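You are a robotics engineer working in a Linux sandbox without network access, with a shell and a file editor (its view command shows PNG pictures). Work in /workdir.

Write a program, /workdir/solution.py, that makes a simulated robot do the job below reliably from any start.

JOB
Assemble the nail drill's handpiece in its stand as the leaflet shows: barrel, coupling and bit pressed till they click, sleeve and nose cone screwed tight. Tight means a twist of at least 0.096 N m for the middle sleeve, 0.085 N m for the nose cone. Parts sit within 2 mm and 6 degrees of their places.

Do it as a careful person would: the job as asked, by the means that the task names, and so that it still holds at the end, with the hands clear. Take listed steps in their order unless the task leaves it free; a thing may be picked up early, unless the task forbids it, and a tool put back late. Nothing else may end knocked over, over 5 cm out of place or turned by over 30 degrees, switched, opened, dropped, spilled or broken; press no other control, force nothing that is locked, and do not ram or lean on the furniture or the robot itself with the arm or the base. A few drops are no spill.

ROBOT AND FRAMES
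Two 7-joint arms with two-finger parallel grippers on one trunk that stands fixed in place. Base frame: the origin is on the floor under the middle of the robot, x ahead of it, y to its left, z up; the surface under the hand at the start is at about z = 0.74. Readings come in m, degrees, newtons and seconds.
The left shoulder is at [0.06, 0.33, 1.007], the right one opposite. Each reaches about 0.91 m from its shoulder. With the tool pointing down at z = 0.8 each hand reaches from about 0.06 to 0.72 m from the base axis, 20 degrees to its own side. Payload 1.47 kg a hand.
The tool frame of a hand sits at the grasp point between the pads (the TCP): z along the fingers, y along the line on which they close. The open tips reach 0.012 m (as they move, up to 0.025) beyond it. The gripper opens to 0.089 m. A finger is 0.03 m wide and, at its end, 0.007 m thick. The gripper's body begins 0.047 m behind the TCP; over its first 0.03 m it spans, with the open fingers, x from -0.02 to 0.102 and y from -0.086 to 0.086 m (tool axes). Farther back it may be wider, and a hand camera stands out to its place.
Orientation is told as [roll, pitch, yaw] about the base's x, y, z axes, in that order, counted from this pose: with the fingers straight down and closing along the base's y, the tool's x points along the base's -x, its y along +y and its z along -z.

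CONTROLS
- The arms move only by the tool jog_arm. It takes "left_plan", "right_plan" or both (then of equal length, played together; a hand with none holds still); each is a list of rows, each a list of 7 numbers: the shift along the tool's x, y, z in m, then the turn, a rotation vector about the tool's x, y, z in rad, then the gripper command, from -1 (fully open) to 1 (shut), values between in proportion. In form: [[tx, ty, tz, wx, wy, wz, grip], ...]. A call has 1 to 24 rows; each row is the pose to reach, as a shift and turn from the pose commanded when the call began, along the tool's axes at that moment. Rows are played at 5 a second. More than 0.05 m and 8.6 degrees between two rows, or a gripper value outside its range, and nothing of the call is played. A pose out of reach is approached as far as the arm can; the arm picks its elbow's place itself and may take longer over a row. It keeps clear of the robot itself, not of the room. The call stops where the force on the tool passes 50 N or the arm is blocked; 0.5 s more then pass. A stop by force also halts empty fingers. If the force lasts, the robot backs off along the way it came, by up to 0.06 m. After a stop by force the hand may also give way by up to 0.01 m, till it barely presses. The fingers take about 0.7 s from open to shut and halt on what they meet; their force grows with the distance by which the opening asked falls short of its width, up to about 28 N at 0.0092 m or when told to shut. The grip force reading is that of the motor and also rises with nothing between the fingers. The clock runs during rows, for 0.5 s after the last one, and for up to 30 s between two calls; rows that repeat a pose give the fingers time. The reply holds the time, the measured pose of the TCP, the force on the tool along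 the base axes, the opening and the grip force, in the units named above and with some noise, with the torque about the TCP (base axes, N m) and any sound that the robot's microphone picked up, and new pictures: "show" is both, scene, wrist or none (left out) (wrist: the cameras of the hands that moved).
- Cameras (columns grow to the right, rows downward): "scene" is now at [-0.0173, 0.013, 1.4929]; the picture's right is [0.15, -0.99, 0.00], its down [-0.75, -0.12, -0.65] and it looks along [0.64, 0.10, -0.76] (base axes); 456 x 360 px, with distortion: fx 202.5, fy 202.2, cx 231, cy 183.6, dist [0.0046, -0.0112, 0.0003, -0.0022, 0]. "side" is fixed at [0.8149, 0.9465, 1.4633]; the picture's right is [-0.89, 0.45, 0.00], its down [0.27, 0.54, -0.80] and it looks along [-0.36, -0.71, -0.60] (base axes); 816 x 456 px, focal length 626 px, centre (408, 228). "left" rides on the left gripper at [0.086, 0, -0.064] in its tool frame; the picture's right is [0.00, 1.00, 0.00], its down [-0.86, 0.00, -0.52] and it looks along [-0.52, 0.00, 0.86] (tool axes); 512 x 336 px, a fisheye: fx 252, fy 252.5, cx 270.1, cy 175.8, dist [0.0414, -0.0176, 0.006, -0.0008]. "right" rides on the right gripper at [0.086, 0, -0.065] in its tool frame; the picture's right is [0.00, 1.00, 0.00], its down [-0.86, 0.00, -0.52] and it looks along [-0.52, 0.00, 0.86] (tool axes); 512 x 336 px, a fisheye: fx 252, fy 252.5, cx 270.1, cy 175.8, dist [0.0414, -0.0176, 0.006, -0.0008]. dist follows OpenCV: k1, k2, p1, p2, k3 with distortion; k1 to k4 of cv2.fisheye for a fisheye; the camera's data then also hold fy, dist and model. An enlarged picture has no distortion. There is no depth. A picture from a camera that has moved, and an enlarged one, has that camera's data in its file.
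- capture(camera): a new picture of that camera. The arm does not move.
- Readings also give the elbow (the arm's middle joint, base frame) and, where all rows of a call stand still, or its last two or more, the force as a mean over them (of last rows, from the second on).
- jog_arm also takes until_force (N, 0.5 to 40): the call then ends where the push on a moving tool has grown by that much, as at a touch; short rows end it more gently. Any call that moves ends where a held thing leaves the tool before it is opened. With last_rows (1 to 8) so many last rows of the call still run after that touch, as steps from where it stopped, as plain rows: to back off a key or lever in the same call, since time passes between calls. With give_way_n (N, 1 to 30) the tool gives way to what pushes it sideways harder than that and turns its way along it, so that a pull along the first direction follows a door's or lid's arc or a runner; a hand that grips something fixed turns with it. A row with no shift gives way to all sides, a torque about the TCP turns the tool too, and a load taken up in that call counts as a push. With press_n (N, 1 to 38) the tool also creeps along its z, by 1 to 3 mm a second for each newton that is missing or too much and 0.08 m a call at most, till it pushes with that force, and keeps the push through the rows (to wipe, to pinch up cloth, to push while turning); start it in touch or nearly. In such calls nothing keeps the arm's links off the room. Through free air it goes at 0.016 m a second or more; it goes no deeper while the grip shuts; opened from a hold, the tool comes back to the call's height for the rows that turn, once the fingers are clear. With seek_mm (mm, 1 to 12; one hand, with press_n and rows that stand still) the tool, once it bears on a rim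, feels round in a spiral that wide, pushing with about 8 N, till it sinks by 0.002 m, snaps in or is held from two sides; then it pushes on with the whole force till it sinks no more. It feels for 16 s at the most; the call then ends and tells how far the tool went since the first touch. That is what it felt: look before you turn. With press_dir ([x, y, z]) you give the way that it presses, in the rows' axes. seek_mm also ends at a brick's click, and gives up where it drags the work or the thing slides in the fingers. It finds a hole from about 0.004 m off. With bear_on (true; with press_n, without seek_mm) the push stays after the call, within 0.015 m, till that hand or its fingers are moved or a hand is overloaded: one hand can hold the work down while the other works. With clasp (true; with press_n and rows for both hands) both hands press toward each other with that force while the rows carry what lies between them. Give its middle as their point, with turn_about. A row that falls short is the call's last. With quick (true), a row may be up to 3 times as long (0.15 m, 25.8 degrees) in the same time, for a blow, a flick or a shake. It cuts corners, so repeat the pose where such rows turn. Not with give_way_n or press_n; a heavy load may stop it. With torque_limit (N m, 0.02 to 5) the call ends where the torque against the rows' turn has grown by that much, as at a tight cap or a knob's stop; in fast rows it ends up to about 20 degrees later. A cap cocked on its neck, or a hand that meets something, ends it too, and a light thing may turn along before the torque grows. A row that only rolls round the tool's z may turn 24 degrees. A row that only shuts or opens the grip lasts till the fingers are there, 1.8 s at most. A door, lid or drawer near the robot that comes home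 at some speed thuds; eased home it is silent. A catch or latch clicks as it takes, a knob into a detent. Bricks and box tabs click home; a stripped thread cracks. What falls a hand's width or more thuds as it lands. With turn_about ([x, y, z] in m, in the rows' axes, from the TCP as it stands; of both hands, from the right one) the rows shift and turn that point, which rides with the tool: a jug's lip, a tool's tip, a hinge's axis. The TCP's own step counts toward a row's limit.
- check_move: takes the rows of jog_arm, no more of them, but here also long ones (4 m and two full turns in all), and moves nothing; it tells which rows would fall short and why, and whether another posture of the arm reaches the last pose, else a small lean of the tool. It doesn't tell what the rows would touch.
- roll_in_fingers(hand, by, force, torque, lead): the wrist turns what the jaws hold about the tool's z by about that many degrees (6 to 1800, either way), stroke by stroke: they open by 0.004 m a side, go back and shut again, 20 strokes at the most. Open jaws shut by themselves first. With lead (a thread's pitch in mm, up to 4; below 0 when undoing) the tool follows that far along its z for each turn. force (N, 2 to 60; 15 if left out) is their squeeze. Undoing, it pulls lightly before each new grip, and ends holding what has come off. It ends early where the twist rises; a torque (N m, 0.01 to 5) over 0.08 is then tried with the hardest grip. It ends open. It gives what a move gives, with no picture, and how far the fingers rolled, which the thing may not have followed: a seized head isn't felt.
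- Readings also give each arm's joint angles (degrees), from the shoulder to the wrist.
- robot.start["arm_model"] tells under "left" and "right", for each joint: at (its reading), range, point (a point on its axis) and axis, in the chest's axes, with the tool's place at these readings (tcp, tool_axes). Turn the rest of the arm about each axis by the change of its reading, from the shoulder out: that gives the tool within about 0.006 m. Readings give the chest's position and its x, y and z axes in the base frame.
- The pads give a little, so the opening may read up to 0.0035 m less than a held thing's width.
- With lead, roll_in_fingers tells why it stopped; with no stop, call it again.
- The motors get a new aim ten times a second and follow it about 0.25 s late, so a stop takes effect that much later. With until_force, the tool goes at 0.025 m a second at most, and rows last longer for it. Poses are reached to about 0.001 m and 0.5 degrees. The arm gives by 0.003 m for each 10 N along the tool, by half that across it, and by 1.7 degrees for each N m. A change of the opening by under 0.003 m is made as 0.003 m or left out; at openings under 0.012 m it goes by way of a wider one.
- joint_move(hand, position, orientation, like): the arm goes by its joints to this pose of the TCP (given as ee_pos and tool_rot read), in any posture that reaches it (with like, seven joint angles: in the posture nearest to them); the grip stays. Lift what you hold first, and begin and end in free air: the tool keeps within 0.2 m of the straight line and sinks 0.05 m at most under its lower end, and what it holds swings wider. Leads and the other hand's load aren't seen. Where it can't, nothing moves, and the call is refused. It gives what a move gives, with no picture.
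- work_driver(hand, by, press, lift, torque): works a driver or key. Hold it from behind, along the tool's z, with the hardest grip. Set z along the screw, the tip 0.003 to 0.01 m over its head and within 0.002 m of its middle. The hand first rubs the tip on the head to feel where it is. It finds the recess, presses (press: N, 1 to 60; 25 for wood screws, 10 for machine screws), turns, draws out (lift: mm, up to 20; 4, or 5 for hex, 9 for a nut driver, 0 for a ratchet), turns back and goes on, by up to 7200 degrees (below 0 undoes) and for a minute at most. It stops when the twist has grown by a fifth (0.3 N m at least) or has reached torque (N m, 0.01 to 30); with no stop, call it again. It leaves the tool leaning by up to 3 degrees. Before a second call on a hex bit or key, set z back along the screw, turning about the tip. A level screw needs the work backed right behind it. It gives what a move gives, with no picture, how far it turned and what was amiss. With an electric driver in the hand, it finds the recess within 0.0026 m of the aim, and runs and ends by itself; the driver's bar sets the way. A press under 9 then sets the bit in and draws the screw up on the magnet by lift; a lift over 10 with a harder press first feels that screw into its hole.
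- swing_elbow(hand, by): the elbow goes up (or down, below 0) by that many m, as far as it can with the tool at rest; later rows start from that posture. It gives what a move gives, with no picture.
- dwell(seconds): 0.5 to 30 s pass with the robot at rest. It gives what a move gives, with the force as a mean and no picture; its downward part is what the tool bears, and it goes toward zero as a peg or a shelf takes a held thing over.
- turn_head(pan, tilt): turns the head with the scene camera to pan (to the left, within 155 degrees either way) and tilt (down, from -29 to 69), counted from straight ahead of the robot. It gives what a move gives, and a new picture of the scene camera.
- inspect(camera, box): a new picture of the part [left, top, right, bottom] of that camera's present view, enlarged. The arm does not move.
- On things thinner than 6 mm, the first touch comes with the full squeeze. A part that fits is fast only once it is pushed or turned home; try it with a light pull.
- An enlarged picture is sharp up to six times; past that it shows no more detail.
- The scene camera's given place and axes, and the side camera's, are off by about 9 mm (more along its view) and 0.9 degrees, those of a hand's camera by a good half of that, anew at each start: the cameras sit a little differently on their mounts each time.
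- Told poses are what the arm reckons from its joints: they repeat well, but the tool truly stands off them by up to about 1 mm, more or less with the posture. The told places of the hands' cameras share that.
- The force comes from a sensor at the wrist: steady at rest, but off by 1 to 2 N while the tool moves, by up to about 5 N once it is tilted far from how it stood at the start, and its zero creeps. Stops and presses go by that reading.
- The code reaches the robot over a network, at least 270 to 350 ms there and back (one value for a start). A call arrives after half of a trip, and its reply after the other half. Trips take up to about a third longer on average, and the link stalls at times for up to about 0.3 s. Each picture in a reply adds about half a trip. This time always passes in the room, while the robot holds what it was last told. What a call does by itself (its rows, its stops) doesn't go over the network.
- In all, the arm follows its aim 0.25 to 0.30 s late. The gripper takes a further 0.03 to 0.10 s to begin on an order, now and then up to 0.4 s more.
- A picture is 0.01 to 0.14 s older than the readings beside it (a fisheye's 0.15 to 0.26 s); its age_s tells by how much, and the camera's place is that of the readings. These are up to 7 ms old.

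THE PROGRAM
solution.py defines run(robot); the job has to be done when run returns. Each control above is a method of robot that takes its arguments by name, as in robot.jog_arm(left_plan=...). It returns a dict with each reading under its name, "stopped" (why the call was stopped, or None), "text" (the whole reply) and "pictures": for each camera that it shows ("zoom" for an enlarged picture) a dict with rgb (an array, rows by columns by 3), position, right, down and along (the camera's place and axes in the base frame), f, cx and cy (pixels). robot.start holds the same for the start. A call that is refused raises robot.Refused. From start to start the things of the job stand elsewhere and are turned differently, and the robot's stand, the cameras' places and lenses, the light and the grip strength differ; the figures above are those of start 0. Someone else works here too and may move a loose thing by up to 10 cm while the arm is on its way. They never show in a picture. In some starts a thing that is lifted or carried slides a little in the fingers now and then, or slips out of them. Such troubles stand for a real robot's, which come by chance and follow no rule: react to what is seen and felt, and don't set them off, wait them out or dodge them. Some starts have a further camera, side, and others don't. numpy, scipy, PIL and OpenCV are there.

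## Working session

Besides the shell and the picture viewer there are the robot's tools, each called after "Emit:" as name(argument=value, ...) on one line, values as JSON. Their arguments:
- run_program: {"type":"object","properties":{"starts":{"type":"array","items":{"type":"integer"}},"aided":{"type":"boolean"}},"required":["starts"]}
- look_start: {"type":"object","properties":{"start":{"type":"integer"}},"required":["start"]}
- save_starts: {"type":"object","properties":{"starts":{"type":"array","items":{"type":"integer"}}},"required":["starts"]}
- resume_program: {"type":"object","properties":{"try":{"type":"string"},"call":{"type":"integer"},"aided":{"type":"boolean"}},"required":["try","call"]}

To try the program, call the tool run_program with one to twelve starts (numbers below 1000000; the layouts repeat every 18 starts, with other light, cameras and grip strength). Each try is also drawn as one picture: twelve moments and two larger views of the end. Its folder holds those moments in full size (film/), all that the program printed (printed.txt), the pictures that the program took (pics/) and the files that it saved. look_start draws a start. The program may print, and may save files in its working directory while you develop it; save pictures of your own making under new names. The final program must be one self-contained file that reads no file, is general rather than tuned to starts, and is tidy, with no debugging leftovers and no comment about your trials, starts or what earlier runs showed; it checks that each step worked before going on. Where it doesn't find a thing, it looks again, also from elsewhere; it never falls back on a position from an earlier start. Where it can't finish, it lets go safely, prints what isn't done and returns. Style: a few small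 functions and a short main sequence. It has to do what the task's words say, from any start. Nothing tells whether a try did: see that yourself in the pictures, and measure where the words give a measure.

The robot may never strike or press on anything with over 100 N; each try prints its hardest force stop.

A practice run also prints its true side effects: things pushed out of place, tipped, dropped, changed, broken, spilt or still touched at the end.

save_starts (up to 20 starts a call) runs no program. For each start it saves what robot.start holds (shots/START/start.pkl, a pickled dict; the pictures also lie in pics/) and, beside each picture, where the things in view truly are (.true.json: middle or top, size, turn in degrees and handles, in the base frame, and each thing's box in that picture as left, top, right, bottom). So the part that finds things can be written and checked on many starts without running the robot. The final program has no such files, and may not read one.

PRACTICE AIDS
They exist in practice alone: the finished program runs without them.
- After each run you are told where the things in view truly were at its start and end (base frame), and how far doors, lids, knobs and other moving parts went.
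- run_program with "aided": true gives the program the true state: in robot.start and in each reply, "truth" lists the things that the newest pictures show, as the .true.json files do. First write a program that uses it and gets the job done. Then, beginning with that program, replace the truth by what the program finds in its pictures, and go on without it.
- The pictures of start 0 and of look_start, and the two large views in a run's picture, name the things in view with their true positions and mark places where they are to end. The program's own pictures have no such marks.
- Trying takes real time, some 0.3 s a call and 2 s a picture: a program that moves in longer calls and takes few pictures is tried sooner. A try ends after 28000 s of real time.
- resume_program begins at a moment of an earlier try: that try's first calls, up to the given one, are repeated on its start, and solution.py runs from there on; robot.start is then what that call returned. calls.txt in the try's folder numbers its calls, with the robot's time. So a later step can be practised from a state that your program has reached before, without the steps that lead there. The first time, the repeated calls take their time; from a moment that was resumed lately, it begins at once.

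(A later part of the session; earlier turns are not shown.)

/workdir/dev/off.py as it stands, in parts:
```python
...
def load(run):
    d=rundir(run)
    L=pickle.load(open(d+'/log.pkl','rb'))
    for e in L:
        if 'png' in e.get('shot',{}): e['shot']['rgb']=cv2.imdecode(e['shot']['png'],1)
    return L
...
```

```bash
cd /workdir && cat dev/45_scene.py dev/50_seeing.py dev/60_grasp.py dev/70_handling.py
```

```text
# ---------------------------------------------------------------- finding things in pictures

def placements(xs, ys, z, yaws=(0,)):
    poses = np.repeat([turn(UP, yaw) for yaw in yaws], len(xs) * len(ys), 0)
    poses[:, :3, 3] = np.tile(grid(xs, ys, [z]), (len(yaws), 1))
    return poses


def best_placement(view, mask, inside, outside, poses):
    """Of many poses, the one that best puts some points on a mask and others off it, and how well it does."""
    mask = cv2.GaussianBlur(mask.astype(np.float32), (0, 0), 1.5)
    on, off = (sample(mask, view.pixels(apply(poses, points))).mean(1) for points in (inside, outside))
    return poses[(on - off).argmax()], (on - off).max()


def read_scene(view, bench):
    """Places the board, the stand, the leaflet and any heap of cloth roughly, by their colours against the wood."""
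    ground = view.ground(bench.table + 0.03)
    near = (abs(ground[..., 0] - 0.65) < 0.3) & (abs(ground[..., 1]) < 0.7)
    red, green, blue = np.moveaxis((view.rgb + 5) / np.median(view.rgb[near] + 5, 0), 2, 0)
    pink, cool = (red * blue > 1.45 * green ** 2) & (red > 1.05 * green), blue > 1.3 * red
    white, slate = cool & ~pink & (green > 0.88), cool & ~pink & (green > 0.35)
    xs, ys, yaws = np.arange(0.42, 0.8, 0.01), np.arange(-0.3, 0.35, 0.01), range(-20, 21, 4)
    board, board_score = best_placement(view, slate & ~white, rim(BOARD, -0.014), rim(BOARD, 0.014),
                                        placements(xs, ys, bench.table + 2 * BOARD[2], yaws))
    bench.board = fit_lines(BOARD_LINES, board, [view], 0.004, 1.5)
    leaflet, leaflet_score = best_placement(view, white, *(apply(LEAFLET_LEAN, rim(LEAFLET, gap)) for gap in (-0.02, 0.014)),
                                            placements(xs + 0.2, ys, bench.table, yaws))
    bench.leaflet = fit_lines(LEAFLET_LINES, leaflet, [view], 0.006, 2)
    bench.stand, stand_score = best_placement(view, white, rings([(0.035, 0.015), (0.047, 0.015)], 24), rings([(0.07, 0.005)], 24),
                                              placements(np.arange(0.35, 0.8, 0.004), np.arange(-0.4, 0.45, 0.004),
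                                                         bench.board[2, 3] + STAND_FOOT))
    bench.stand = fit(STAND, bench.stand, [view], 0.003, rise=1e-4)[0]
    say('  scene', board_score, leaflet_score, stand_score)
    depth = cv2.distanceTransform(cv2.morphologyEx((pink & near).astype(np.uint8), cv2.MORPH_CLOSE, np.ones((7, 7))), cv2.DIST_L2, 5)
    middle = view.ground(bench.table + 0.055).reshape(-1, 3)[depth.argmax()]
    radius = 1.05 * depth.max() * norm(middle - view.eye) / view.focal
    if radius > 0.04:
        bench.clutter = [Solid(pose([*middle[:2], bench.table]), share * radius, height)
                         for share, height in ((1, 0.05), (0.85, 0.1), (0.6, 0.14))]
    return min(board_score, leaflet_score, stand_score) > 0.4


def lumps(view, bench, hand):
    """Places in a view from above where edges of all directions meet that no known thing accounts for,
    each with its strength. Thin bright lettering is rubbed out first."""
    ground, middle = view.ground(bench.table + 0.018), len(view.rgb) // 2
    scale = MM * view.focal / norm(ground[middle, middle] - view.eye)
    rubbed = cv2.morphologyEx(view.rgb, cv2.MORPH_OPEN, cv2.getStructuringElement(cv2.MORPH_ELLIPSE, (int(3.6 * scale) | 1,) * 2))
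    vectors = edge_vectors(np.where((view.rgb - rubbed).min(2, keepdims=True) > 0.5 * np.ptp(view.rgb - rubbed, axis=2)[..., None],
                                    rubbed, view.rgb))
    power = norm(vectors, axis=2)
    vectors /= (power + 5)[..., None]
    corners = [Solid(pose(corner), 4 * MM, 9 * MM) for corner in apply(bench.board, rim(BOARD, 0, 1))]
    vectors[view.cover(bench.things() + bench.holders() + corners, 2.5 * MM) | view.cover(hand, 6 * MM)] = 0
    mixed = (cv2.GaussianBlur(norm(vectors, axis=2), (0, 0), 8 * scale)
             - norm(cv2.GaussianBlur(vectors, (0, 0), 8 * scale), axis=2)).astype(np.float32)
    peaks = (mixed == cv2.dilate(mixed, np.ones((int(25 * scale),) * 2))) & (mixed > 0.12)
    return list(zip(mixed[peaks], ground[peaks]))


def resting_poses(part, floor):
    """The ways in which a part may rest on a point: on either end, or lying in any direction."""
    axes = [UP, -UP] + [heading(azimuth) for azimuth in range(0, 360, 10 if part.length > 0.035 else 15)]
    return [along(floor + (part.length / 2 if axis[2] else part.radius) * UP - axis * part.length / 2, axis) for axis in axes]


def flipped(part, where):
    return where @ pose([0, 0, part.length]) @ turn([1, 0, 0], 180)


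def judged(bench, part, where, views, *spread):
    """A part's pose fitted to the views, led by a score for its outline and its colour."""
    blinds = [solid for solid in bench.holders() + bench.things(part) if solid.distance(part.middle(where)) < 0.06]
    where, score = fit(part, where, views, *spread, blinds, rounds=15)
    return score * part.likeness(where, views, blinds), part, where


def guesses(bench, part, view, place):
    """The likeliest poses, in one view, of a part that reaches to about a place."""
    steps = np.arange(-1, 1, 1.5 * MM / (part.length / 2 + 0.015)) * (part.length / 2 + 0.015)
    shifts, found = grid(steps, steps, *[[0]] * 4), []
    for where in resting_poses(part, bench.floor(place)):
        match = Match(view, *part.outline(where, view.eye, count=120), part.middle(where))
        scores = match.sums(shifts, np.diag([2, 2, 0, 0, 0, 0])[:2] * MM) / max(match.count, 30)
        found.append((scores.max(), pose(shifts[scores.argmax(), :3]) @ where))
    starts = found[:2] + sorted(found[2:], key=first)[-3:]
    return [judged(bench, part, where, [view], 0.0015, 10, 0.002) for _, where in starts]


def first(items):
    return items[0]


def confirmed(bench, found, views):
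    """The best of the guesses, either way round and at any depth along the first view's line of sight."""
    tried = []
    for _, part, where in sorted(found, key=first)[-3:]:
        sight = unit(part.middle(where) - views[0].eye)
        tried += [judged(bench, part, pose(depth * sight) @ start, views, 0.002, 5, 0.002)
                  for start in (where, flipped(part, where)) for depth in (-0.007, 0, 0.007)]
    confirmed.tried = tried
    return judged(bench, *max(tried, key=first)[1:], views, 0.0005, 1.5, 0.0005)


# ---------------------------------------------------------------- looking

def aim(arm, bench, target, directions, distance, costs=0.0, subject=None):
    """Points a hand's camera at a target from the easiest of some directions that leave the view of it free."""
    rays = target + np.array(directions)[:, None] * np.linspace(0.025, distance, 40)[:, None]
    free = clearance(bench.solids(without=subject) + arm.other.solids(), rays, 0.0)
    costs = costs + np.clip(3 - free / 0.005, 0, 9)
    goals = np.array([arm.looks(target, direction, distance) for direction in directions])
    arm.reach(goals.reshape(-1, 4, 4), bench.solids(), np.repeat(costs, goals.shape[1]), room=0.015)


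def look(arm, bench, target, directions, distance, size, costs=0.0, subject=None):
    aim(arm, bench, target, directions, distance, costs, subject)
    return arm.picture(target, size)


def calibrate(arm, bench):
    """Finds how the hand's camera sits on its mount, and where the stand is, from views all round the stand."""
    tools, sightings = [], []

    def misfits(guess):
        seen = np.array(tools) @ twist(guess[:6]) @ inverse(np.array(tools)) @ sightings
        return np.r_[(seen[:, :3, 3] - guess[6:]).ravel() / (0.6 * MM), seen[:, :2, 2].ravel() / 0.003,
                     guess[:3] / 0.005, guess[3:6] / 0.009]

    for azimuth, elevation, distance in ((0, 70, 0.22), (90, 45, 0.22), (20, 40, 0.2), (60, 25, 0.2), (0, 14, 0.25)):
        directions = [heading(180 - arm.side * (azimuth + off), elevation) for off in (0, -12, 12)]
        view = look(arm, bench, STAND.middle(bench.stand), directions, distance, 0.16, [0, 0.5, 0.5], STAND)
        where, score = max((fit(STAND, bench.stand, [view], shift, 0.6, rounds=21) for shift in (0.003, 0.006, 0.012)),
                           key=lambda result: result[1])
        say('  calib', arm.name, azimuth, elevation, where[:3, 3], score)
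        if score > 0.25:
            tools.append(arm.tool)
            sightings.append(arm.tool @ inverse(arm.mount_error) @ inverse(arm.tool) @ where)
            solution = least_squares(misfits, np.r_[np.zeros(6), where[:3, 3]], loss="soft_l1", x_scale=0.005).x
            arm.mount_error, bench.stand = twist(solution[:6]), pose(solution[6:])
    say('  calibrated', solution, misfits(solution)[:3 * len(tools)] * 0.6)
    if len(tools) < 4:
        raise Trouble("the stand was not seen well enough")


def rested(bench, part, where):
    """A part's pose, raised as far as it seems to sink into the table or the board."""
    rims = apply(where, [(r * np.cos(a), r * np.sin(a), z) for r, z in part.section for a in np.arange(0, 6.28, 0.2)])
    sunk = -min(solid.distance(rims).min() for solid in bench.fixtures()[:2])
    return pose(max(0, sunk) * UP) @ where



# ---------------------------------------------------------------- grasps

def grasps(part, slants):
    """Ways to take a part between the pads: tool poses in the part's frame, the kind of each (its slant to the
    part's axis and the camera's side), and a cost that is low for a long hold well inside the pads."""
    found, tip = [], fingertip(2 * part.radius)
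    heights = np.arange(*part.grip, 0.25 * MM)
    for kind, (slant, roll) in enumerate(itertools.product(slants, (0, 180))):
        axes = turn([0, 1, 0], 180 - slant) @ turn(UP, roll)
        step = np.clip(part.length / 16, 0.7 * MM, 3 * MM)
        for height, depth in grid(np.arange(part.grip[0] - 9 * MM, part.grip[1] + 11 * MM, step), [2.5, 4, 6, 9, 13] if slant else [0]):
            tool = pose([0, 0, height]) @ axes @ pose([0, 0, depth * MM - tip])
            x, _, z = apply(inverse(tool), np.outer(heights, UP)).T
            inside = np.minimum.reduce([15 * MM - abs(x), tip - z, z - tip + 36 * MM, (tip - z + 12.6 * MM - abs(x)) / 1.41])
            hold = 0.25 * MM * (inside > 0.7 * MM).sum()
            if hold >= min(7 * MM, 0.4 * (part.grip[1] - part.grip[0])) and inside.max() > 2.4 * MM:
                hidden = max(0.0, 8 * MM - heights[inside > 0].min())
                cost = 8 * MM / min(hold, 22 * MM) + 2 * MM / min(inside.max(), 7 * MM) + 90 * hidden + slant / 150
                found.append((tool, kind, cost))
    return [np.array(column) for column in zip(*found)]


def hand_room(tools, opening, solids, near):
    """The clearance of the fingers at many tool poses near one point, and that of the rest of the hand, less a margin."""
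    close = [solid for solid in solids if solid.distance(near) < 0.11]
    fingers = finger_balls(opening)
    return np.minimum(clearance(close, apply(tools, fingers[:, :3]), fingers[:, 3]),
                      clearance(solids, apply(tools, HAND_BALLS[:, :3]), HAND_BALLS[:, 3]) - 6 * MM)


def spins(where, azimuths):
    """The same body of revolution, turned about its axis."""
    return np.array([where @ turn(UP, azimuth) for azimuth in azimuths])


def plan_grasp(arm, bench, part, docks, slack, slants=(0, 15, 30, 45, 60, 75, 90, 105, 135), dock_cost=None):
    """The cheapest grasp that suits both where the part lies and one of the docks, the poses in which it may be put
    down. Gives the cost, the tool's pose and posture for picking, and the opening to come with."""
    where, solids = bench.loose[part], bench.solids(without=part)
    relations, kinds, costs = grasps(part, slants)
    width = part.width
    room = hand_room(pose(slack * UP) @ docks[0] @ relations, width + 3 * MM, solids, docks[0][:3, 3])
    costs = costs + np.where(room > 0.7 * MM, 1.5 * MM / np.clip(room, 0.7 * MM, 4 * MM), np.inf)
    options = []
    for kind in np.unique(kinds[np.isfinite(costs)]):
        usable = np.flatnonzero((kinds == kind) & np.isfinite(costs))
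        goals = docks @ relations[usable[costs[usable].argmin()]]
        strain = arm.chain.postures(goals, solids)[1] + (dock_cost(arm, goals) if dock_cost else 0)
        docking = strain[hand_room(goals, width, solids, docks[0][:3, 3]) > -slack].min(initial=np.inf)
        for spin in spins(along(where[:3, 3], where[:3, 2], UP + [0.01, 0, 0]), range(0, 360, 10)) if docking < np.inf else []:
            tools = spin @ relations[usable]
            if tools[0, 2, 2] < -0.25:
                rooms = np.array([hand_room(tools, width + 2 * gap, solids, where[:3, 3]) for gap in (2 * MM, 4.5 * MM)])
                totals = np.where(rooms > 0.8 * MM, costs[usable] + 3 * MM / np.clip(rooms, 0.8 * MM, 4 * MM) + [[0.8], [0]], np.inf)
                wide, best = np.unravel_index(totals.argmin(), totals.shape)
                options.append((totals.min() + 0.5 * docking, tools[best], width + (4 * MM, 9 * MM)[wide]))
    options = [option for option in options if option[0] < np.inf]
    if not options:
        return np.inf, None, None, None
    totals, tools, openings = (np.array(column) for column in zip(*options))
    joints, strain = arm.chain.postures(tools, solids)
    totals += 0.5 * strain
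    for best in np.argsort(totals):
        way = tools[best] @ np.array([pose([0, 0, -back]) for back in (0.005, 0.012, 0.025, 0.04, 0.06)])
        if hand_room(way, openings[best], solids, where[:3, 3]).min() > 0.5 * MM:
            return totals[best], tools[best], joints[best], openings[best]
    return np.inf, None, None, None


def sprawl(arm, tools):
    """A cost for tool poses over the stack that is low where the hand leaves the other one a view across it."""
    wanted = heading(180 - arm.side * 50)
    return 4 * (tools[:, :3, 1] @ wanted) ** 2 + 1 - (tools[:, :3, :3] @ [0.3, 0, -1]) @ wanted


def docks_at(place):
    return spins(pose(place), range(0, 360, 15))


def free_spot(bench, part):
    """A clear place on the table in front of the board that both hands reach."""
    spots = apply(bench.board, grid(np.arange(-0.24, -0.149, 0.02), np.arange(-0.2, 0.21, 0.02), [0.02]))
    others = [solid for other, where in bench.loose.items() if other is not part for solid in other.solids(where)]
    costs = norm(spots[:, :2] - [0.44, 0], axis=1) - 5 * np.minimum(clearance(others, spots[:, None], 0), 0.09)
    return np.r_[spots[costs.argmin(), :2], bench.table]


def plan_pick(rig, bench, part):
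    """The arm and the grasp for taking a part to the stack or, where none suits both ends of that way, to the table
    in a better pose. Gives the docks on the table too, or None."""
    seat, spot = docks_at(bench.stand[:3, 3] + part.seat * UP), free_spot(bench, part)
    upright = docks_at(spot)
    lying = np.array([along(spot + part.radius * UP - heading(azimuth) * part.length / 2, heading(azimuth), -UP) @ turn(UP, spin)
                      for spin in (0, -25, 25) for azimuth in range(0, 360, 45)])
    slants = (0,) if part.fastening == "screw" else (0, 15, 30, 45, 60, 75, 90)
    routes = [(0, None, (seat, part.slack, slants, sprawl)), (2, upright, (upright, 0)), (5, lying, (lying, 0))]
    best = (np.inf,)
    for extra, docks, terms in routes:
        for arm in rig.arms if best[0] > extra + 2.5 else []:
            cost, *grasp = plan_grasp(arm, bench, part, *terms)
            say('  plan', arm.name, extra, cost)
            if cost + extra < best[0]:
                best = (cost + extra, arm, grasp, docks)
    if best[0] == np.inf:
        raise Trouble(f"there is no way to take the {part.name}")
    return best[1:]


# ---------------------------------------------------------------- picking and carrying

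def park(arm, bench):
    """Takes a hand back to its own side, out of the other's way and of the head's view."""
    rest = pose([0.33, arm.side * 0.42, 1.0], TOOL_DOWN)
    if norm(arm.tool - rest) > 0.01:
        arm.reach([rest], bench.solids())


def take_hold(arm, part, where):
    """Notes how a part sits in the hand: the pads have centred it."""
    held = inverse(arm.tool) @ where
    middle, axis = part.middle(held) * [1, 0, 1], unit(held[:3, 2] * [1, 0, 1])
    arm.held = along(middle - axis * part.length / 2, axis, UP + [1e-3, 0, 0])
    arm.load = np.array([[*apply(arm.held, [0, 0, z]), r] for r, z0, z1 in part.bands
                         for z in np.linspace(min(z0 + r / 2, z1), max(z1 - r / 2, z0), 4)])


def holds(arm, part):
    return -4 * MM < arm.opening - part.width < 2 * MM


def pick(arm, bench, part, tool, joints, opening):
    """Takes a part up, after a last look at whether it is still there."""
    where = bench.loose[part]
    above = tool @ pose([0, 0, -0.06])
    arm.travel(above, arm.chain.solve(above[None], joints[None])[0][0], bench.solids())
    arm.jog(opening=opening)
    blinds = hand_solids(arm.tool, arm.opening) + bench.solids(without=part)
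    view = arm.picture(part.middle(where), part.length + 0.03)
    seen, score = fit(part, where, [view], 0.0015, 1.5, 0.0003, blinds)
    say('  last look', score, (part.middle(seen) - part.middle(where)) * 1e3, angle(seen[:3, 2], where[:3, 2]))
    if score < 0.2:
        raise Trouble(f"the {part.name} is not where it was")
    tool = seen @ inverse(where) @ tool
    arm.jog(tool @ pose([0, 0, -0.025]))
    arm.jog(tool, pace=0.003, until_force=6)
    say('  at grasp', (inverse(tool) @ arm.tool)[:3, 3] * 1e3, arm.reading('contact_force'))
    arm.jog(opening=0, hold=1)
    say('  closed', arm.opening, arm.reading('finger_force'), arm.reading('contact_force'))
    if not holds(arm, part):
        arm.jog(opening=opening)
        arm.jog(above)
        raise Trouble(f"the fingers missed the {part.name}")
    take_hold(arm, part, seen)
    del bench.loose[part]
    arm.jog(arm.shifted(0.01 * UP), pace=0.004)
    arm.jog(arm.shifted(0.05 * UP), pace=0.015)
    say('  lifted', arm.opening, arm.reading('contact_force'))


def let_go(arm, bench, part, gap=4 * MM):
    """Opens the fingers a little and draws the hand back."""
    arm.jog(opening=part.width + 2 * gap, hold=1)
    arm.held, arm.load = None, np.zeros((0, 4))
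    arm.jog(pose(0.05 * UP) @ arm.tool @ pose([0, 0, -0.015]), pace=0.012)


def put_down(arm, bench, part, docks):
    """Sets the held part down on the table in the easiest of several poses."""
    goals = docks @ inverse(arm.held)
    low = hand_room(goals, part.width, bench.solids(), docks[0][:3, 3]) < -MM
    goal = goals[arm.reach(pose(0.03 * UP) @ goals, bench.solids(), 3 * goals[:, 2, 2] + 50 * low, room=0.01)]
    arm.jog(pose(5 * MM * UP) @ goal, pace=0.012, until_force=3)
    arm.jog(pose(-4 * MM * UP) @ goal, pace=0.001, until_force=2)
    say('  put down', (arm.tool - goal)[:3, 3] * 1e3, arm.reading('contact_force'))
    bench.loose[part] = pose((goal - arm.tool)[2, 3] * UP) @ arm.tool @ arm.held
    let_go(arm, bench, part)


def upright_at(arm, place):
    """The tool's pose that stands the held part upright on a place, with the least turn."""
    where = arm.tool @ arm.held
    return along(place, UP, where[:3, 0]) @ inverse(arm.held)


def hover(arm, bench, part):
    """Brings the held part over the stack, and the other hand's camera to where it looks across the hand."""
    goals = docks_at(bench.stand[:3, 3] + (bench.top() + 8 * MM) * UP) @ inverse(arm.held)
    arm.reach(goals, bench.solids(), sprawl(arm, goals), room=MM)
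    offsets = grid(range(0, 101, 10), (8, 16, 26))
    directions = np.array([heading(180 + arm.side * azimuth, elevation) for azimuth, elevation in offsets])
    costs = 6 * (1 - (directions @ arm.tool[:3, 1]) ** 2) + offsets[:, 1] / 25
    aim(arm.other, bench, bench.stand[:3, 3] + bench.top() * UP, directions, 0.22, costs)


def observe(arm, bench, part):
    """Measures, in a picture from each hand, how the held part hangs over the stack."""
    where, top = arm.tool @ arm.held, bench.stand[:3, 3] + bench.top() * UP
    size = part.length + 0.06
    views = [each.picture(where[:3, 3] + (part.length - 0.04) / 2 * UP, size) for each in (arm, arm.other)]
    hand = hand_solids(arm.tool, arm.opening)

    def outline(at, eye):
        return bench.stack_outline(at, eye, hand + part.solids(where))

    stand, score = align(outline, bench.stand, top, views, np.diag([0.002, 0.002, 0.001, 0, 0, 0])[:3])
    say('  stack', (stand[:3, 3] - bench.stand[:3, 3]) * 1e3, score)
    bench.stand = pose([*stand[:2, 3], bench.stand[2, 3]])
    for view in views:
        seen, score = align(outline, stand, top, [view], np.c_[0.7 * MM * view.camera[:3, :2].T, np.zeros((2, 3))])
        view.camera = bench.stand @ inverse(seen) @ view.camera
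        say('    view', (seen[:3, 3] - stand[:3, 3]) * 1e3, score)
    seen, score = fit(part, where, views, 0.0015, 2, blinds=hand + bench.stack(), rounds=18)
    say('  held', (seen[:3, 3] - where[:3, 3]) * 1e3, seen[:3, 2], score, 'off', (seen[:2, 3] - bench.stand[:2, 3]) * 1e3)
    arm.held = inverse(arm.tool) @ seen
    DEBUG(views, [(part, seen)], bench, hand)
    return score
```

```bash
cd /workdir && cat dev/hooks.py dev/x.py dev/e7.py dev/e6.py dev/off.py; cat /tmp/t.py /tmp/t2.py; cat summ.py
```

```text
import pickle, time, traceback
_out = open('out.txt', 'w') if 'NOLOG' not in globals() else None
LOG = []
TRUTH = {}
def say(*a):
    print(' '.join(str(np.round(x, 4).tolist()) if isinstance(x, (np.ndarray, float)) else str(x) for x in a), file=_out, flush=True)
def note_truth(r):
    for t in r.get('truth') or []:
        TRUTH[t['name']] = t
_call = Rig.call
NCALL = [0]
TAG = ['']
def call(self, control, **a):
    try:
        r = _call(self, control, **a)
    except Trouble as e:
        say('  !refused', e); raise
    NCALL[0] += 1
    note_truth(r)
    extra = [l for l in r['text'].split('\n') if not l.startswith(('left_', 'right_', 'chest', 'head', 'time', 'left joints', 'right joints'))]
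    if control not in ('inspect', 'capture', 'turn_head', 'check_move') and (extra or r['stopped']):
        say('  #%d' % NCALL[0], control, ' | '.join(extra)[:500])
    if control == 'inspect':
        shot = dict(r['pictures']['zoom']); shot['png'] = cv2.imencode('.png', shot.pop('rgb'))[1]
        arm = getattr(self, a['camera'], None)
        LOG.append(dict(tag=TAG[0], n=NCALL[0], cam=a['camera'], box=a['box'], shot=shot, mount=None if arm is None else arm.mount_error, white=None if arm is None else arm.white,
                        tools={x.name: x.tool for x in self.arms}, widths={x.name: x.opening for x in self.arms}, truth=dict(TRUTH)))
    return r
Rig.call = call
def save_log():
    pickle.dump(LOG, open('log.pkl', 'wb'))
SIZES = {'handpiece stand': 'stand', 'drill motor': 'motor', 'ball bearing': 'bearing', 'chuck spindle': 'spindle', 'lock ring': 'ring', 'handpiece barrel': 'barrel',
         'shaft coupling': 'coupling', 'middle sleeve': 'sleeve', 'nose cone': 'cone', 'carbide barrel bit': 'bit'}
def true_solids():
    out = [Solid(pose([0.7, 0, 0.64]), 0.5, 1, 0.1)]
    b = TRUTH['handpiece lesson board']['centre']
    out += [Solid(pose([b[0], b[1], 0.755]), 0.1, 0.28, 0.015), Solid(pose([b[0] + 0.27, b[1], 0.87]), 0.1, 0.3, 0.135), Solid(pose([b[0] + 0.11, b[1] - 0.42, 0.8]), 0.11, 0.06)]
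    for n, t in TRUTH.items():
        if n in SIZES:
            out.append(Solid(pose(t['centre']), t['size'][0] / 2 if t['tilt'] < 20 else t['size'][2] / 2, (t['foot_top_z'][1] - t['foot_top_z'][0]) / 2))
    return out

import io, base64, zlib
def _rebuild(name, state):
    o = globals()[name].__new__(globals()[name]); vars(o).update(state); return o
class _P(pickle.Pickler):
    def persistent_id(s, o):
        if isinstance(o, Part): return 'part:' + o.name
        if isinstance(o, Arm): return 'arm:' + o.name
        if o is Bench or o is Solid or o is View: return 'class:' + o.__name__
def checkpoint(label, rig, bench, **extra):
    start = {k: v for k, v in START[0].items() if k not in ('pictures', 'truth')}
    start.update({k: v for k, v in rig.readings.items() if k not in ('pictures', 'truth')})
    start['pictures'] = {k: {**v, 'rgb': np.zeros(v['rgb'].shape, np.uint8)} for k, v in START[0]['pictures'].items()}
    arms = {a.name: {k: v for k, v in vars(a).items() if k not in ('rig', 'other', 'chain', 'lens')} for a in rig.arms}
    f = io.BytesIO(); pickle.dump((start, NCALL[0], dict(TRUTH)), f); _P(f).dump((bench, arms, extra))
    open('cp_%03d_%s.txt' % (NCALL[0], label.replace(' ', '_')), 'w').write(base64.b64encode(zlib.compress(f.getvalue())).decode())
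    say('== checkpoint', NCALL[0], label, 't', rig.readings['time'])
START = [None]
def restore(robot):
    f = io.BytesIO(zlib.decompress(base64.b64decode(STATE))); start, NCALL[0], truth = pickle.load(f); TRUTH.update(truth)
    START[0] = start
    class Old: pass
    old = Old(); old.start = start
    rig = Rig(old); rig.robot = robot; rig.readings.update(robot.start if robot else {})
    class U(pickle.Unpickler):
        def persistent_load(s, i):
            kind, name = i.split(':')
            if kind == 'class': return globals()[name]
            return getattr(rig, name) if kind == 'arm' else {**{p.name: p for p in LEAFLET_ORDER + [STAND]}, 'sleeve': SLEEVE}[name]
        def find_class(s, module, name):
            return globals()[name] if name in ('Bench', 'Solid', 'View') else super().find_class(module, name)
    bench, arms, extra = U(f).load()
    for a in rig.arms: vars(a).update(arms[a.name])
    return rig, bench, extra
def _reduce_class(cls):
    return cls
LONG = {'handpiece barrel': BARREL, 'drill motor': MOTOR, 'shaft coupling': COUPLING, 'middle sleeve': SLEEVE, 'ball bearing': BEARING,
        'chuck spindle': SPINDLE, 'lock ring': RING, 'nose cone': CONE, 'carbide barrel bit': BIT, 'handpiece stand': STAND}
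def true_place(part):
    return np.array(TRUTH[{v: k for k, v in LONG.items()}[part]]['centre'])
def tell_truth(*parts):
    for n, p in LONG.items():
        if p in parts and n in TRUTH: t = TRUTH[n]; say('   truth', p.name, t['centre'], 'yaw', t.get('yaw'), 'tilt', t.get('tilt'), t.get('foot_top_z'))
def true_bench():
    bench = Bench(); s = true_place(STAND); bench.stand = pose([s[0], s[1], 0.752])
    c = true_place(SPINDLE); bench.board = pose([c[0] - 0.05, c[1] + 0.165, 0.749]); bench.leaflet = pose([c[0] - 0.05 + 0.16, c[1] + 0.165, 0.74])
    bench.clutter = [Solid(pose([c[0] + 0.06, c[1] + 0.165 - 0.42, 0.8]), 0.11, 0.06)]
    for n, p in LONG.items():
        if p is not STAND and n in TRUTH:
            t = TRUTH[n]; axis = UP if t['tilt'] < 45 else heading(0)
            bench.loose[p] = along(np.array(t['centre']) - axis * p.length / 2, axis)
    return bench

def DEBUG(views, items, bench=None, blinds=()):
    ims = []
    for v in views:
        im = v.rgb.astype(np.uint8)
        sets = [(p.outline(w, v.eye, list(blinds) + (bench.stack() if bench else []))[0], (0, 255, 0)) for p, w in items]
        if bench: sets.append((bench.stack_outline(bench.stand, v.eye, list(blinds) + [s for p, w in items for s in p.solids(w)])[0], (255, 255, 0)))
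        for pts, col in sets:
            for u in v.pixels(pts) if len(pts) else []:
                if 0 <= u[0] < im.shape[1] - 1 and 0 <= u[1] < im.shape[0] - 1: im[int(round(u[1])), int(round(u[0]))] = col
        ims.append(im)
    cv2.imwrite('d_%03d_%s.jpg' % (NCALL[0], TAG[0].replace(' ', '_')), np.hstack(ims)[..., ::-1], [cv2.IMWRITE_JPEG_QUALITY, 92, cv2.IMWRITE_JPEG_SAMPLING_FACTOR, cv2.IMWRITE_JPEG_SAMPLING_FACTOR_444])

def fetch(rig, bench, part):
    place = true_place(part)
    for attempt in range(5):
        try:
            TAG[0] = 'examine ' + part.name
            arm = rig.left if place[1] > 0 else rig.right
            park(arm.other, bench)
            score = examine(arm, bench, part, place)
            say('  pose', part.middle(bench.loose[part]), bench.loose[part][:3, 2], score); tell_truth(part)
            arm, grasp, docks = plan_pick(rig, bench, part)
            say('  plan', arm.name, grasp[2], (inverse(bench.loose[part]) @ grasp[0])[:3, 2:].T, 'direct' if docks is None else 'staged')
            TAG[0] = 'pick ' + part.name
            park(arm.other, bench)
            pick(arm, bench, part, *grasp)
            if docks is None:
                break
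            put_down(arm, bench, part, docks)
            place = part.middle(bench.loose[part])
        except Trouble as e:
            say('trouble', e); note_truth(rig.call('capture', camera=arm.name)); tell_truth(part); place = true_place(part)
    hover(arm, bench, part)
    checkpoint('hover ' + part.name, rig, bench)
    TAG[0] = 'observe ' + part.name
    observe(arm, bench, part)
    arm.jog(upright_at(arm, bench.stand[:3, 3] + (bench.top() + 0.004) * UP))
    observe(arm, bench, part)
    checkpoint('aligned ' + part.name, rig, bench)
    return arm

def foot(arm, bench):
    return ((arm.tool @ arm.held)[:3, 3] - bench.stand[:3, 3]) * 1e3

def feel(arm, bench, z0, z1, step, limit):
    for z in np.arange(z0, z1, -step):
        arm.jog(upright_at(arm, bench.stand[:3, 3] + z * MM * UP), pace=0.002)
        f = arm.reading('contact_force')
        say('  z', z, foot(arm, bench).round(1), f, arm.reading('moment'))
        if f[2] > limit: break

def run(robot):
    rig, bench, extra = restore(robot)
    try:
        go(rig, bench)
    except Exception:
        say(traceback.format_exc())
    save_log()

def after(arm, bench, part, seat=None):
    TAG[0] = 'after ' + part.name
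    seat = part.seat if seat is None else seat * MM
    v = arm.other.picture(bench.stand[:3, 3] + (seat + part.length / 2) * UP, part.length + 0.05)
    w, s = fit(part, bench.stand @ pose([0, 0, seat]), [v], 0.0005, 1, 0.004, bench.stack(without=part) + hand_solids(arm.tool, arm.opening), rounds=18)
    say('  seen at', (w[:3, 3] - bench.stand[:3, 3]) * 1e3, s); DEBUG([v], [(part, w)], bench)
    tell_truth(STAND, part)
    part.seat = bench.fitted[part] = round(true_place(part)[2] - part.length / 2 - 0.752, 4)
    say('  seat', part.seat)

def prod(arm, bench, top, force, opening=0.0):
    arm.jog(opening=opening)
    tip = fingertip(opening)
    goals = spins(pose(bench.stand[:3, 3] + (top + tip + 0.01) * UP, TOOL_DOWN), range(0, 360, 30))
    g = goals[arm.reach(goals, bench.solids(), room=0.001)]
    for z in np.arange(0.008, 0.04, 0.002):
        arm.jog(pose(-z * UP) @ g, pace=0.002)
        f = arm.reading('contact_force'); say('  prod', (arm.tool[2, 3] - tip - bench.stand[2, 3]) * 1e3, f)
        if f[2] > force or 'snap' in rig_text(arm): break
    arm.jog(pose(0.03 * UP) @ g)

def rig_text(arm): return arm.rig.readings['text']

def run(robot):
    START[0] = robot.start
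    rig = Rig(robot); note_truth(robot.start)
    try:
        s = true_place(STAND)
        rough = [Solid(pose([0.7, 0, 0.64]), 0.5, 1, 0.24), Solid(pose([0.95, 0, 0.87]), 0.17, 0.5, 0.15)]
        for arm in rig.arms: arm.reach([pose([0.33, arm.side * 0.42, 1.0], TOOL_DOWN)], rough)
        rig.call('turn_head', pan=0, tilt=48)
        TAG[0] = 'scene'
        rig.call('inspect', camera='scene', box=[100, 85, 360, 290])
        rig.call('inspect', camera='scene', box=[150, 120, 310, 246])
        bench = true_bench()
        for arm in rig.arms:
            TAG[0] = 'calib'
            calibrate(arm, bench)
            bench.table = bench.stand[2, 3] - 0.012; bench.board[2, 3] = bench.stand[2, 3] - 0.003
            TAG[0] = 'survey'
            for x, y in ((-0.1, 0.11), (0.1, 0.11), (0.1, 0.33), (-0.1, 0.33)):
                look(arm, bench, apply(bench.board, [x, arm.side * y, 0]), [heading(a, 76) for a in (180, 150, 210)], 0.32, 0.28)
            for part in LEAFLET_ORDER:
                try: place = true_place(part)
                except KeyError: continue
                if (place[1] > bench.board[1, 3]) == (arm.side > 0):
                    TAG[0] = 'examine ' + part.name
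                    try:
                        score = examine(arm, bench, part, place)
                        say('  pose', (part.middle(bench.loose[part]) - place) * 1e3, bench.loose[part][:3, 2], score); tell_truth(part)
                    except Trouble as e: say('trouble', e)
            park(arm, bench)
        checkpoint('end', rig, bench)
    except Exception:
        say(traceback.format_exc())
    save_log()
def twist_test(arm, part, steps, step=2):
    arm.jog(opening=0, hold=1)
    for k in range(steps):
        arm.jog(arm.tool @ turn(UP, step), hold=2)
        note_truth(arm.rig.call('capture', camera=arm.other.name)) if k % 3 == 2 else 0
        say('   twist', k, arm.reading('moment'), arm.reading('contact_force'), [TRUTH[n]['yaw'] for n, p in LONG.items() if p in (BARREL, SLEEVE, CONE)])

def go(rig, bench):
    arm = rig.right
    SLEEVE.seat = bench.fitted[SLEEVE] = 0.067; COUPLING.seat = bench.fitted[COUPLING] = 0.0875
    let_go(arm, bench, SLEEVE)
    for part, spans in ((BEARING, [(135, 124, 1.2, 5)]), (SPINDLE, [(140, 130, 2, 5), (126, 112, 5, 5), (110, 92, 1.5, 6)]),
                        (RING, [(158, 138, 6, 5), (135, 128, 2, 5), (124, 112, 5, 5), (111, 100, 1.5, 6)]), (CONE, [(158, 140, 6, 5), (138, 122, 1.5, 5)]),
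                        (BIT, [(158, 130, 1.5, 14)])):
        arm = fetch(rig, bench, part)
        for span in spans:
            feel(arm, bench, *span)
            if arm.reading('contact_force')[2] > span[3]: break
        if part is CONE:
            arm.jog(arm.shifted(0.001 * UP))
            r = rig.call('roll_in_fingers', hand=arm.name, by=1800, force=20, torque=0.12, lead=1.1)
            if not r['stopped']: r = rig.call('roll_in_fingers', hand=arm.name, by=1800, force=20, torque=0.12, lead=1.1)
            say(foot(arm, bench))
        let_go(arm, bench, part); after(arm, bench, part)
        if part is BIT:
            prod(arm, bench, bench.top(), 38); after(arm, bench, part)
        checkpoint('done ' + part.name, rig, bench)
    tell_truth(*LEAFLET_ORDER)
    arm.jog(opening=0.04)
    goals = spins(pose(bench.stand[:3, 3] + (0.126 + fingertip(0.025) + 0.06) * UP, TOOL_DOWN), range(0, 360, 30))
    g = goals[arm.reach(goals, bench.solids(), room=0.001)]
    arm.jog(pose(-0.06 * UP) @ g, pace=0.01)
    twist_test(arm, CONE, 18)
import sys,glob,pickle,time,os
NOLOG=1
def say(*a): print(*[np.round(x,4).tolist() if isinstance(x,(np.ndarray,float)) else x for x in a])
for _f in sorted(glob.glob('/workdir/dev/[1-8][0-9]_*.py')): exec(compile(open(_f).read(),_f,'exec'))
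np.set_printoptions(precision=4,suppress=True,linewidth=200)
def rundir(run):
    r,_,st=str(run).partition('.')
    return glob.glob(f'/workdir/runs/{int(r):03d}_start{st or "*"}')[0]
def load(run):
    d=rundir(run)
    L=pickle.load(open(d+'/log.pkl','rb'))
    for e in L:
        if 'png' in e.get('shot',{}): e['shot']['rgb']=cv2.imdecode(e['shot']['png'],1)
    return L
def view_of(e,mount=None):
    if e['cam']=='scene': return View(e['shot'])
    T=e['tools'][e['cam']]; m=e['mount'] if mount is None else mount
    v=View(e['shot'],T@m@inverse(T)); v.tool=T
    if e.get('white') is not None: v.white=e['white']
    return v
def draw(v,items,scale=1,crop=None,col=(0,255,0)):
    im=cv2.resize(v.rgb.astype(np.uint8),None,fx=scale,fy=scale,interpolation=cv2.INTER_CUBIC).copy()
    for pts in items:
        if len(pts)==0: continue
        for u in (v.pixels(pts)+0.5)*scale-0.5:
            if 0<=u[0]<im.shape[1]-1 and 0<=u[1]<im.shape[0]-1: im[int(round(u[1])),int(round(u[0]))]=col
    return im
def sheet(ims,cols,path='/tmp/a.png'):
    h=max(i.shape[0] for i in ims);w=max(i.shape[1] for i in ims)
    S=np.zeros((h*((len(ims)+cols-1)//cols),w*cols,3),np.uint8)
    for k,i in enumerate(ims): S[k//cols*h:k//cols*h+i.shape[0],k%cols*w:k%cols*w+i.shape[1]]=i
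    cv2.imwrite(path,S[...,::-1])
def circle_map(pairs,rs,zs,half=None):
    "pairs: (view, where)"
    out=0
    for v,W in pairs:
        loc=apply(inverse(W),v.eye); f=np.arctan2(loc[1],loc[0])
        a=f+(np.linspace(-1.45,1.45,40) if half else np.linspace(0,2*np.pi,72,endpoint=False))
        Z,R,A=np.meshgrid(zs,rs,a,indexing='ij')
        P=np.stack([R*np.cos(A),R*np.sin(A),Z],-1).reshape(len(zs),-1,3); Q=np.stack([R*np.cos(A+1e-3),R*np.sin(A+1e-3),Z],-1).reshape(len(zs),-1,3)
        u=v.pixels(apply(W,P)); d=unit(v.pixels(apply(W,Q))-u+1e-12)
        E=sample(v.edges(0),u); s=E[...,0]*(d[...,1]**2-d[...,0]**2)-2*E[...,1]*d[...,0]*d[...,1]
        out=out+s.reshape(len(zs),len(rs),-1).mean(2)
    return out/len(pairs)
def peaks(M,rs,zs,n=14,thr=0.1):
    D=cv2.dilate(M.astype(np.float32),np.ones((7,7))); i,j=np.where((M.astype(np.float32)>=D)&(M>thr)); o=np.argsort(-M[i,j])[:n]
    return sorted([(round(float(rs[j[k]])*1e3,2),round(float(zs[i[k]])*1e3,2),round(float(M[i[k],j[k]]),2)) for k in o],key=lambda t:t[1])
def score(S,W,v,count=700,blur=0):
    P,D=S.outline(W,v.eye,count=count)
    return (Match(v,P,D,W[:3,3]).sums(np.zeros((1,6)),blur)[0],len(P)) if len(P) else (0,0)
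def refine_profile(make,params,pairs,fixed=(),iters=4,steps=(0.8,0.4,0.2,0.1),shift=0.0008,tilt=0.5):
    "make(params)->section"
    params=dict(params)
    def total(p):
        S=Shape(*make(**p)); r=np.array([score(S,W,v) for v,W in pairs]); return r[:,0].sum()/r[:,1].sum()
    for it in range(iters):
        S=Shape(*make(**params)); pairs[:]=[(v,fit(S,W,[v],shift,tilt,rounds=18,tries=500)[0]) for v,W in pairs]
        best=total(params)
        for k in params:
            if k in fixed: continue
            for st in steps[min(it,len(steps)-2):]:
                for sg in (1,-1):
                    p=dict(params); p[k]=round(p[k]+sg*st,3); s=total(p)
                    if s>best: best,params=s,p; break
    print(round(best,3),make(**params))
    return params
def state(run,call):
    global STATE
    d=rundir(run)
    STATE=open(glob.glob(f'{d}/cp_{call if isinstance(call,str) else "%03d_"%call}*')[0]).read()
    return restore(None)
_say=say
exec(compile(open('/workdir/dev/hooks.py').read(),'hooks','exec'))
say=_say

def bench_of(L):
    b=Bench(); ok=read_scene(view_of(L[0]),b); assert ok
    return b

def saved_bench(n):
    b=Bench(); b.table,b.stand,b.board,b.leaflet,c=pickle.load(open(f'/tmp/b{n}.pkl','rb')); b.clutter=[Solid(w,*h) for w,h in c]; return b
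def whites(L,b):
    W={}
    for e in L:
        if e['tag']=='calib': W.setdefault(e['cam'],[]).append(unit(np.median(view_of(e).colours(apply(b.stand,rings([(0.035,0.015),(0.045,0.015)],40))),0))*3**.5)
    W={k:np.median(v,0) for k,v in W.items()}
    for e in L: e['white']=W.get(e['cam'])
    return W
exec(open('/workdir/dev/off.py').read())
_s=say; say=lambda *a:None
ims=[]
for n in (18,20,21,22,23,24):
    L=load(f'14.{n}'); b=bench_of(L); T=L[-1]['truth']
    _,rb,_=state(f'14.{n}','')
    off=rb.stand[:3,3]-b.stand[:3,3]
    b.stand=rb.stand; b.board=pose(off)@b.board; b.leaflet=pose(off)@b.leaflet; b.table+=off[2]
    for s in b.clutter: s.__init__(pose(off)@s.where,*s.half)
    S=[x for x in L if x['tag']=='survey']; V=[view_of(x) for x in S]
    b.board=fit_lines(BOARD_LINES,b.board,V,0.003,0.8); b.leaflet=fit_lines(LEAFLET_LINES,b.leaflet,V,0.004,1)
    print(n,(b.board[:2,3]-T['handpiece lesson board']['centre'][:2])*1e3,b.clutter[0].where[:2,3]-T['pink t-shirt']['centre'][:2],round(b.clutter[0].half[0],3))
    pickle.dump((b.table,b.stand,b.board,b.leaflet,[(s.where,s.half) for s in b.clutter]),open(f'/tmp/b{n}.pkl','wb'))
    P=[]
    for x,v in zip(S,V):
        P+=lumps(v,b,hand_solids(x['tools'][x['cam']],x['widths'][x['cam']]))
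        if 0:
            m,vec=lumps.debug; im=v.rgb*0.5; im[...,1]+=np.clip(m*2000,0,127); im[...,0]+=norm(vec,axis=2)*127; ims.append(cv2.resize(im.clip(0,255).astype(np.uint8),(280,280),interpolation=cv2.INTER_AREA))
    P.sort(key=lambda p:-p[0]); seen=set(); out=[]; false=[]
    for s,p in P:
        d={SIZES[k]:norm(p[:2]-t['centre'][:2]) for k,t in T.items() if k in SIZES and 'stand' not in k}; k=min(d,key=d.get)
        if d[k]<(0.04 if k in('barrel','sleeve','motor') else 0.02):
            if k not in seen: out.append('%s %d(%dmm)'%(k,s*1e3,d[k]*1e3)); seen.add(k)
        elif all(norm(p-q)>0.025 for q in false): false.append(p); out.append('-%d%s'%(s*1e3,'c' if b.clutter[0].distance(p)<0.08 else ''))
    print('   ',' '.join(out[:28]))

exec(open('/workdir/dev/off.py').read())
N={v:k for k,v in LONG.items()}
for n in map(int,sys.argv[1:]):
    L=load(f'14.{n}'); b=saved_bench(n); T=L[-1]['truth']; whites(L,b)
    for part in LEAFLET_ORDER:
        E=[e for e in L if e['tag']=='examine '+part.name.replace('middle ','')]
        if len(E)<2: continue
        V=[view_of(e) for e in E]; c=np.array(T[N[part]]['centre']); t=time.time()
        place=c+heading(RANDOM.uniform(0,360))*(part.length/2+0.005)*0.9
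        found=sum([guesses(b,p,V[0],place) for p in LEAFLET_ORDER],[])
        s1=max(f[0] for f in found if f[1] is part); o1=max((f for f in found if f[1] is not part),key=first)
        s,p,w=confirmed(b,found,V)
        alt=max([f[0] for f in confirmed.tried if f[1] is not p or f[2][:3,2]@w[:3,2]<0.9]+[0])
        print(n,'%-13s'%part.name,'v1 %.2f other %.2f %-8s'%(s1,o1[0],o1[1].name[:8]),'-> %s %.2f alt %.2f'%('ok' if p is part else p.name,s,alt),'err %.1f tilt %d/%d'%(norm(p.middle(w)-c)*1e3,angle(w[:3,2],UP),T[N[part]]['tilt']),'%.0fs'%(time.time()-t))
import json,glob,pickle,sys
for s in sorted(map(int,__import__('os').listdir('shots'))):
    if len(sys.argv)>1 and str(s) not in sys.argv[1:]: continue
    T={}
    for f in glob.glob(f'shots/{s}/pics/*.true.json'):
        for t in json.load(open(f))['things']: T[t['name']]=t
    d=pickle.load(open(f'shots/{s}/start.pkl','rb'))
    print('==',s,d['left_ee_pos'],d['right_ee_pos'],d['head pan, tilt'],d['chest position'],d['chest axes'][0])
    for n in sorted(T):
        t=T[n]; print('  ',n,t['centre'],t.get('size'),t.get('yaw'),t.get('tilt'),t.get('foot_top_z'))
```

View /workdir/start0/pics/000_scene.png

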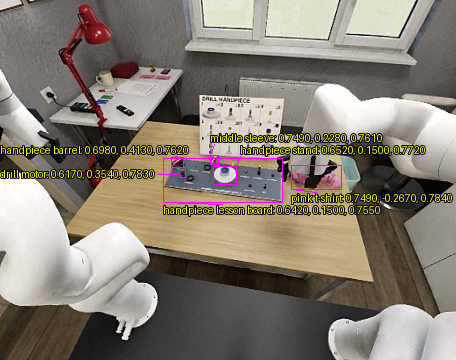

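View /workdir/start0/pics/000_side.png

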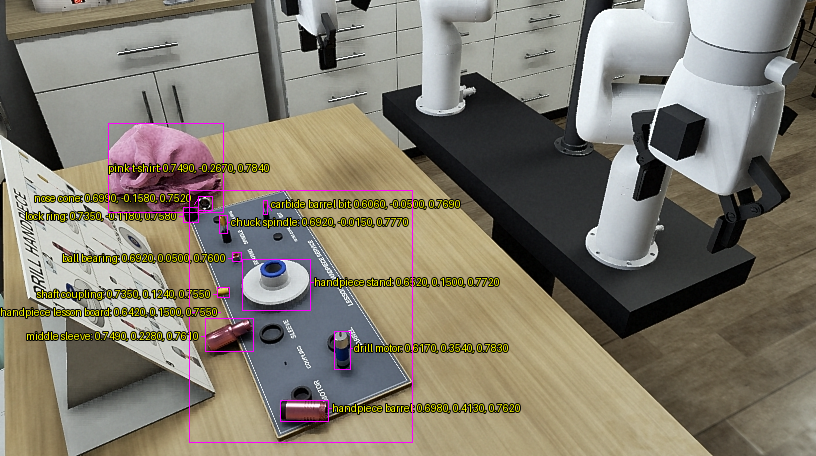

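```bash
cd /workdir && ls /tmp/*.pkl; ls runs/013_start1; tail -60 runs/013_start1/out.txt | cut -c1-220
```

```text
/tmp/b18.pkl
/tmp/b20.pkl
/tmp/b21.pkl
/tmp/b22.pkl
/tmp/b23.pkl
/tmp/b24.pkl
/tmp/m6.pkl
/tmp/p6.pkl
calls.txt
cp_322_hover_bearing.txt
cp_327_aligned_bearing.txt
cp_336_done_bearing.txt
cp_358_hover_spindle.txt
cp_363_aligned_spindle.txt
cp_385_done_spindle.txt
cp_405_hover_lock_ring.txt
cp_410_aligned_lock_ring.txt
cp_431_done_lock_ring.txt
d_324_observe_bearing.jpg
d_327_observe_bearing.jpg
d_336_after_bearing.jpg
d_360_observe_spindle.jpg
d_363_observe_spindle.jpg
d_385_after_spindle.jpg
d_407_observe_lock_ring.jpg
d_410_observe_lock_ring.jpg
d_431_after_lock_ring.jpg
film
film.png
log.pkl
out.txt
pics
printed.txt
solution.py
  plan left 0 inf
  plan right 0 inf
  plan left 2 inf
  plan right 2 inf
  plan left 5 3.5534
  plan right 5 3.5348
  plan right 0.034 [[0.0973, 0.961, -0.2588], [-0.0022, -0.0215, 0.0065]] staged
  last look 0.4636 [0.089, 0.8929, -0.5612] 0.9967
  at grasp [0.3334, 0.1582, 0.0595] [-1.3, 1.5, -0.6]
  closed 0.025 27.3 [-1.2, 1.7, -0.4]
  lifted 0.025 [-1.3, 1.5, -1.1]
  #519 jog_arm stopped in row 7 (right hand): the force on the tool changed by as much as was asked; the commanded pose now lies on the row's line, as far along as the tool got
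  put down [0.0711, 0.2711, -0.0273] [-1.4, 1.0, -0.3]
  examine nose cone [([0.67, 0.68, -0.29], 0.53), ([0.67, 0.68, -0.29], 0.54), ([0.8, 0.38, 0.46], 0.16), ([-0.83, 0.53, -0.13], 0.19), ([-0.63, -0.68, 0.36], 0.18), ([-0.6, -0.73, 0.32], 0.19)]
  pose [0.4435, 0.0108, 0.7512] [0.6704, 0.6839, -0.2877] 0.535
   truth nose cone [0.444, 0.011, 0.751] yaw 3.0 tilt 107 [0.733, 0.77]
  plan left 0 inf
  plan right 0 inf
  plan left 2 inf
  plan right 2 inf
  plan left 5 3.5208
  plan right 5 3.5089
  plan right 0.034 [[-0.0726, 0.9632, -0.2588], [0.0014, -0.0182, 0.0037]] staged
  last look 0.4826 [0.1313, 1.4487, -0.4055] 1.0526
  at grasp [-0.0965, -0.4728, -0.3935] [-1.0, 1.1, -0.1]
  closed 0.025 28.1 [-0.4, 1.3, 0.3]
  lifted 0.025 [-1.1, 1.3, -0.8]
  #543 jog_arm stopped in row 7 (right hand): the force on the tool changed by as much as was asked; the commanded pose now lies on the row's line, as far along as the tool got
  put down [0.2368, 0.1368, -0.082] [-0.9, 0.8, -0.1]
Traceback (most recent call last):
ValueError: not enough values to unpack (expected 2, got 0)

During handling of the above exception, another exception occurred:

Traceback (most recent call last):
  File "solution.py", line 999, in run
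    go(rig, bench)
    ~~^^^^^^^^^^^^
  File "solution.py", line 1040, in go
    arm = fetch(rig, bench, part)
  File "solution.py", line 977, in fetch
    hover(arm, bench, part)
    ~~~~~^^^^^^^^^^^^^^^^^^
  File "solution.py", line 819, in hover
    goals = docks_at(bench.stand[:3, 3] + (bench.top() + 8 * MM) * UP) @ inverse(arm.held)
                                                                         ~~~~~~~^^^^^^^^^^
  File "solution.py", line 60, in inverse
    return np.linalg.inv(matrix)
           ~~~~~~~~~~~~~^^^^^^^^
numpy.linalg.LinAlgError: 0-dimensional array given. Array must be at least two-dimensional
```

```bash
cd /workdir && python3 - <<'E'
import json,glob,numpy as np
for s in range(18):
    T={}
    for f in glob.glob(f'shots/{s}/pics/*.true.json'):
        for t in json.load(open(f))['things']: T[t['name']]=t
    b=np.array(T['handpiece lesson board']['centre'])
    S={'handpiece stand': 'stand', 'drill motor': 'motor', 'ball bearing': 'bear', 'chuck spindle': 'spin', 'lock ring': 'ring', 'handpiece barrel': 'barrel',
         'shaft coupling': 'coup', 'middle sleeve': 'sleeve', 'nose cone': 'cone', 'carbide barrel bit': 'bit','pink t-shirt':'shirt'}
    print(s,b[:2],' '.join('%s(%d,%d,t%d)'%(S[n],*((np.array(T[n]['centre'])-b)[:2]*1e3),T[n].get('tilt',-1)) for n in S if n in T and n not in('chuck spindle','carbide barrel bit','ball bearing')))
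E
```

```text
0 [0.642 0.15 ] stand(10,0,t0) motor(-25,204,t0) ring(92,-268,t0) barrel(55,263,t90) coup(92,-25,t90) sleeve(106,78,t76) cone(56,-308,t107) shirt(106,-417,t-1)
1 [ 0.603 -0.053] stand(60,-17,t0) motor(84,296,t0) ring(-82,-25,t0) barrel(35,337,t90) coup(127,66,t90) sleeve(6,110,t90) cone(-167,-106,t107)
2 [0.592 0.   ] stand(10,0,t0) motor(27,225,t0) ring(-83,-165,t0) barrel(39,323,t90) coup(112,22,t0) sleeve(118,77,t90) cone(-81,-17,t0)
3 [0.592 0.05 ] stand(4,39,t0) motor(75,279,t0) ring(-9,-288,t33) barrel(-47,348,t90) coup(9,223,t90) sleeve(145,63,t90) cone(82,-231,t0) shirt(106,-417,t-1)
4 [0.592 0.   ] stand(38,-5,t0) motor(81,331,t0) ring(28,-290,t28) barrel(76,277,t91) coup(113,190,t90) sleeve(9,224,t90) cone(-86,35,t0)
5 [0.592 0.001] stand(26,32,t0) motor(-43,189,t0) ring(47,-277,t0) barrel(198,263,t90) coup(-4,-76,t90) sleeve(87,170,t90) cone(-20,-170,t0) shirt(106,-418,t-1)
6 [0.592 0.1  ] stand(10,0,t0) motor(93,241,t0) ring(-82,-95,t0) barrel(5,269,t91) coup(123,-20,t90) sleeve(124,67,t90) cone(134,-245,t107)
7 [0.592 0.05 ] stand(10,0,t0) motor(-49,257,t0) ring(-56,-169,t0) barrel(66,301,t90) coup(114,98,t90) sleeve(26,191,t90) cone(-15,140,t0) shirt(106,-417,t-1)Traceback (most recent call last):
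  File "<stdin>", line 6, in <module>
KeyError: 'handpiece lesson board'
```

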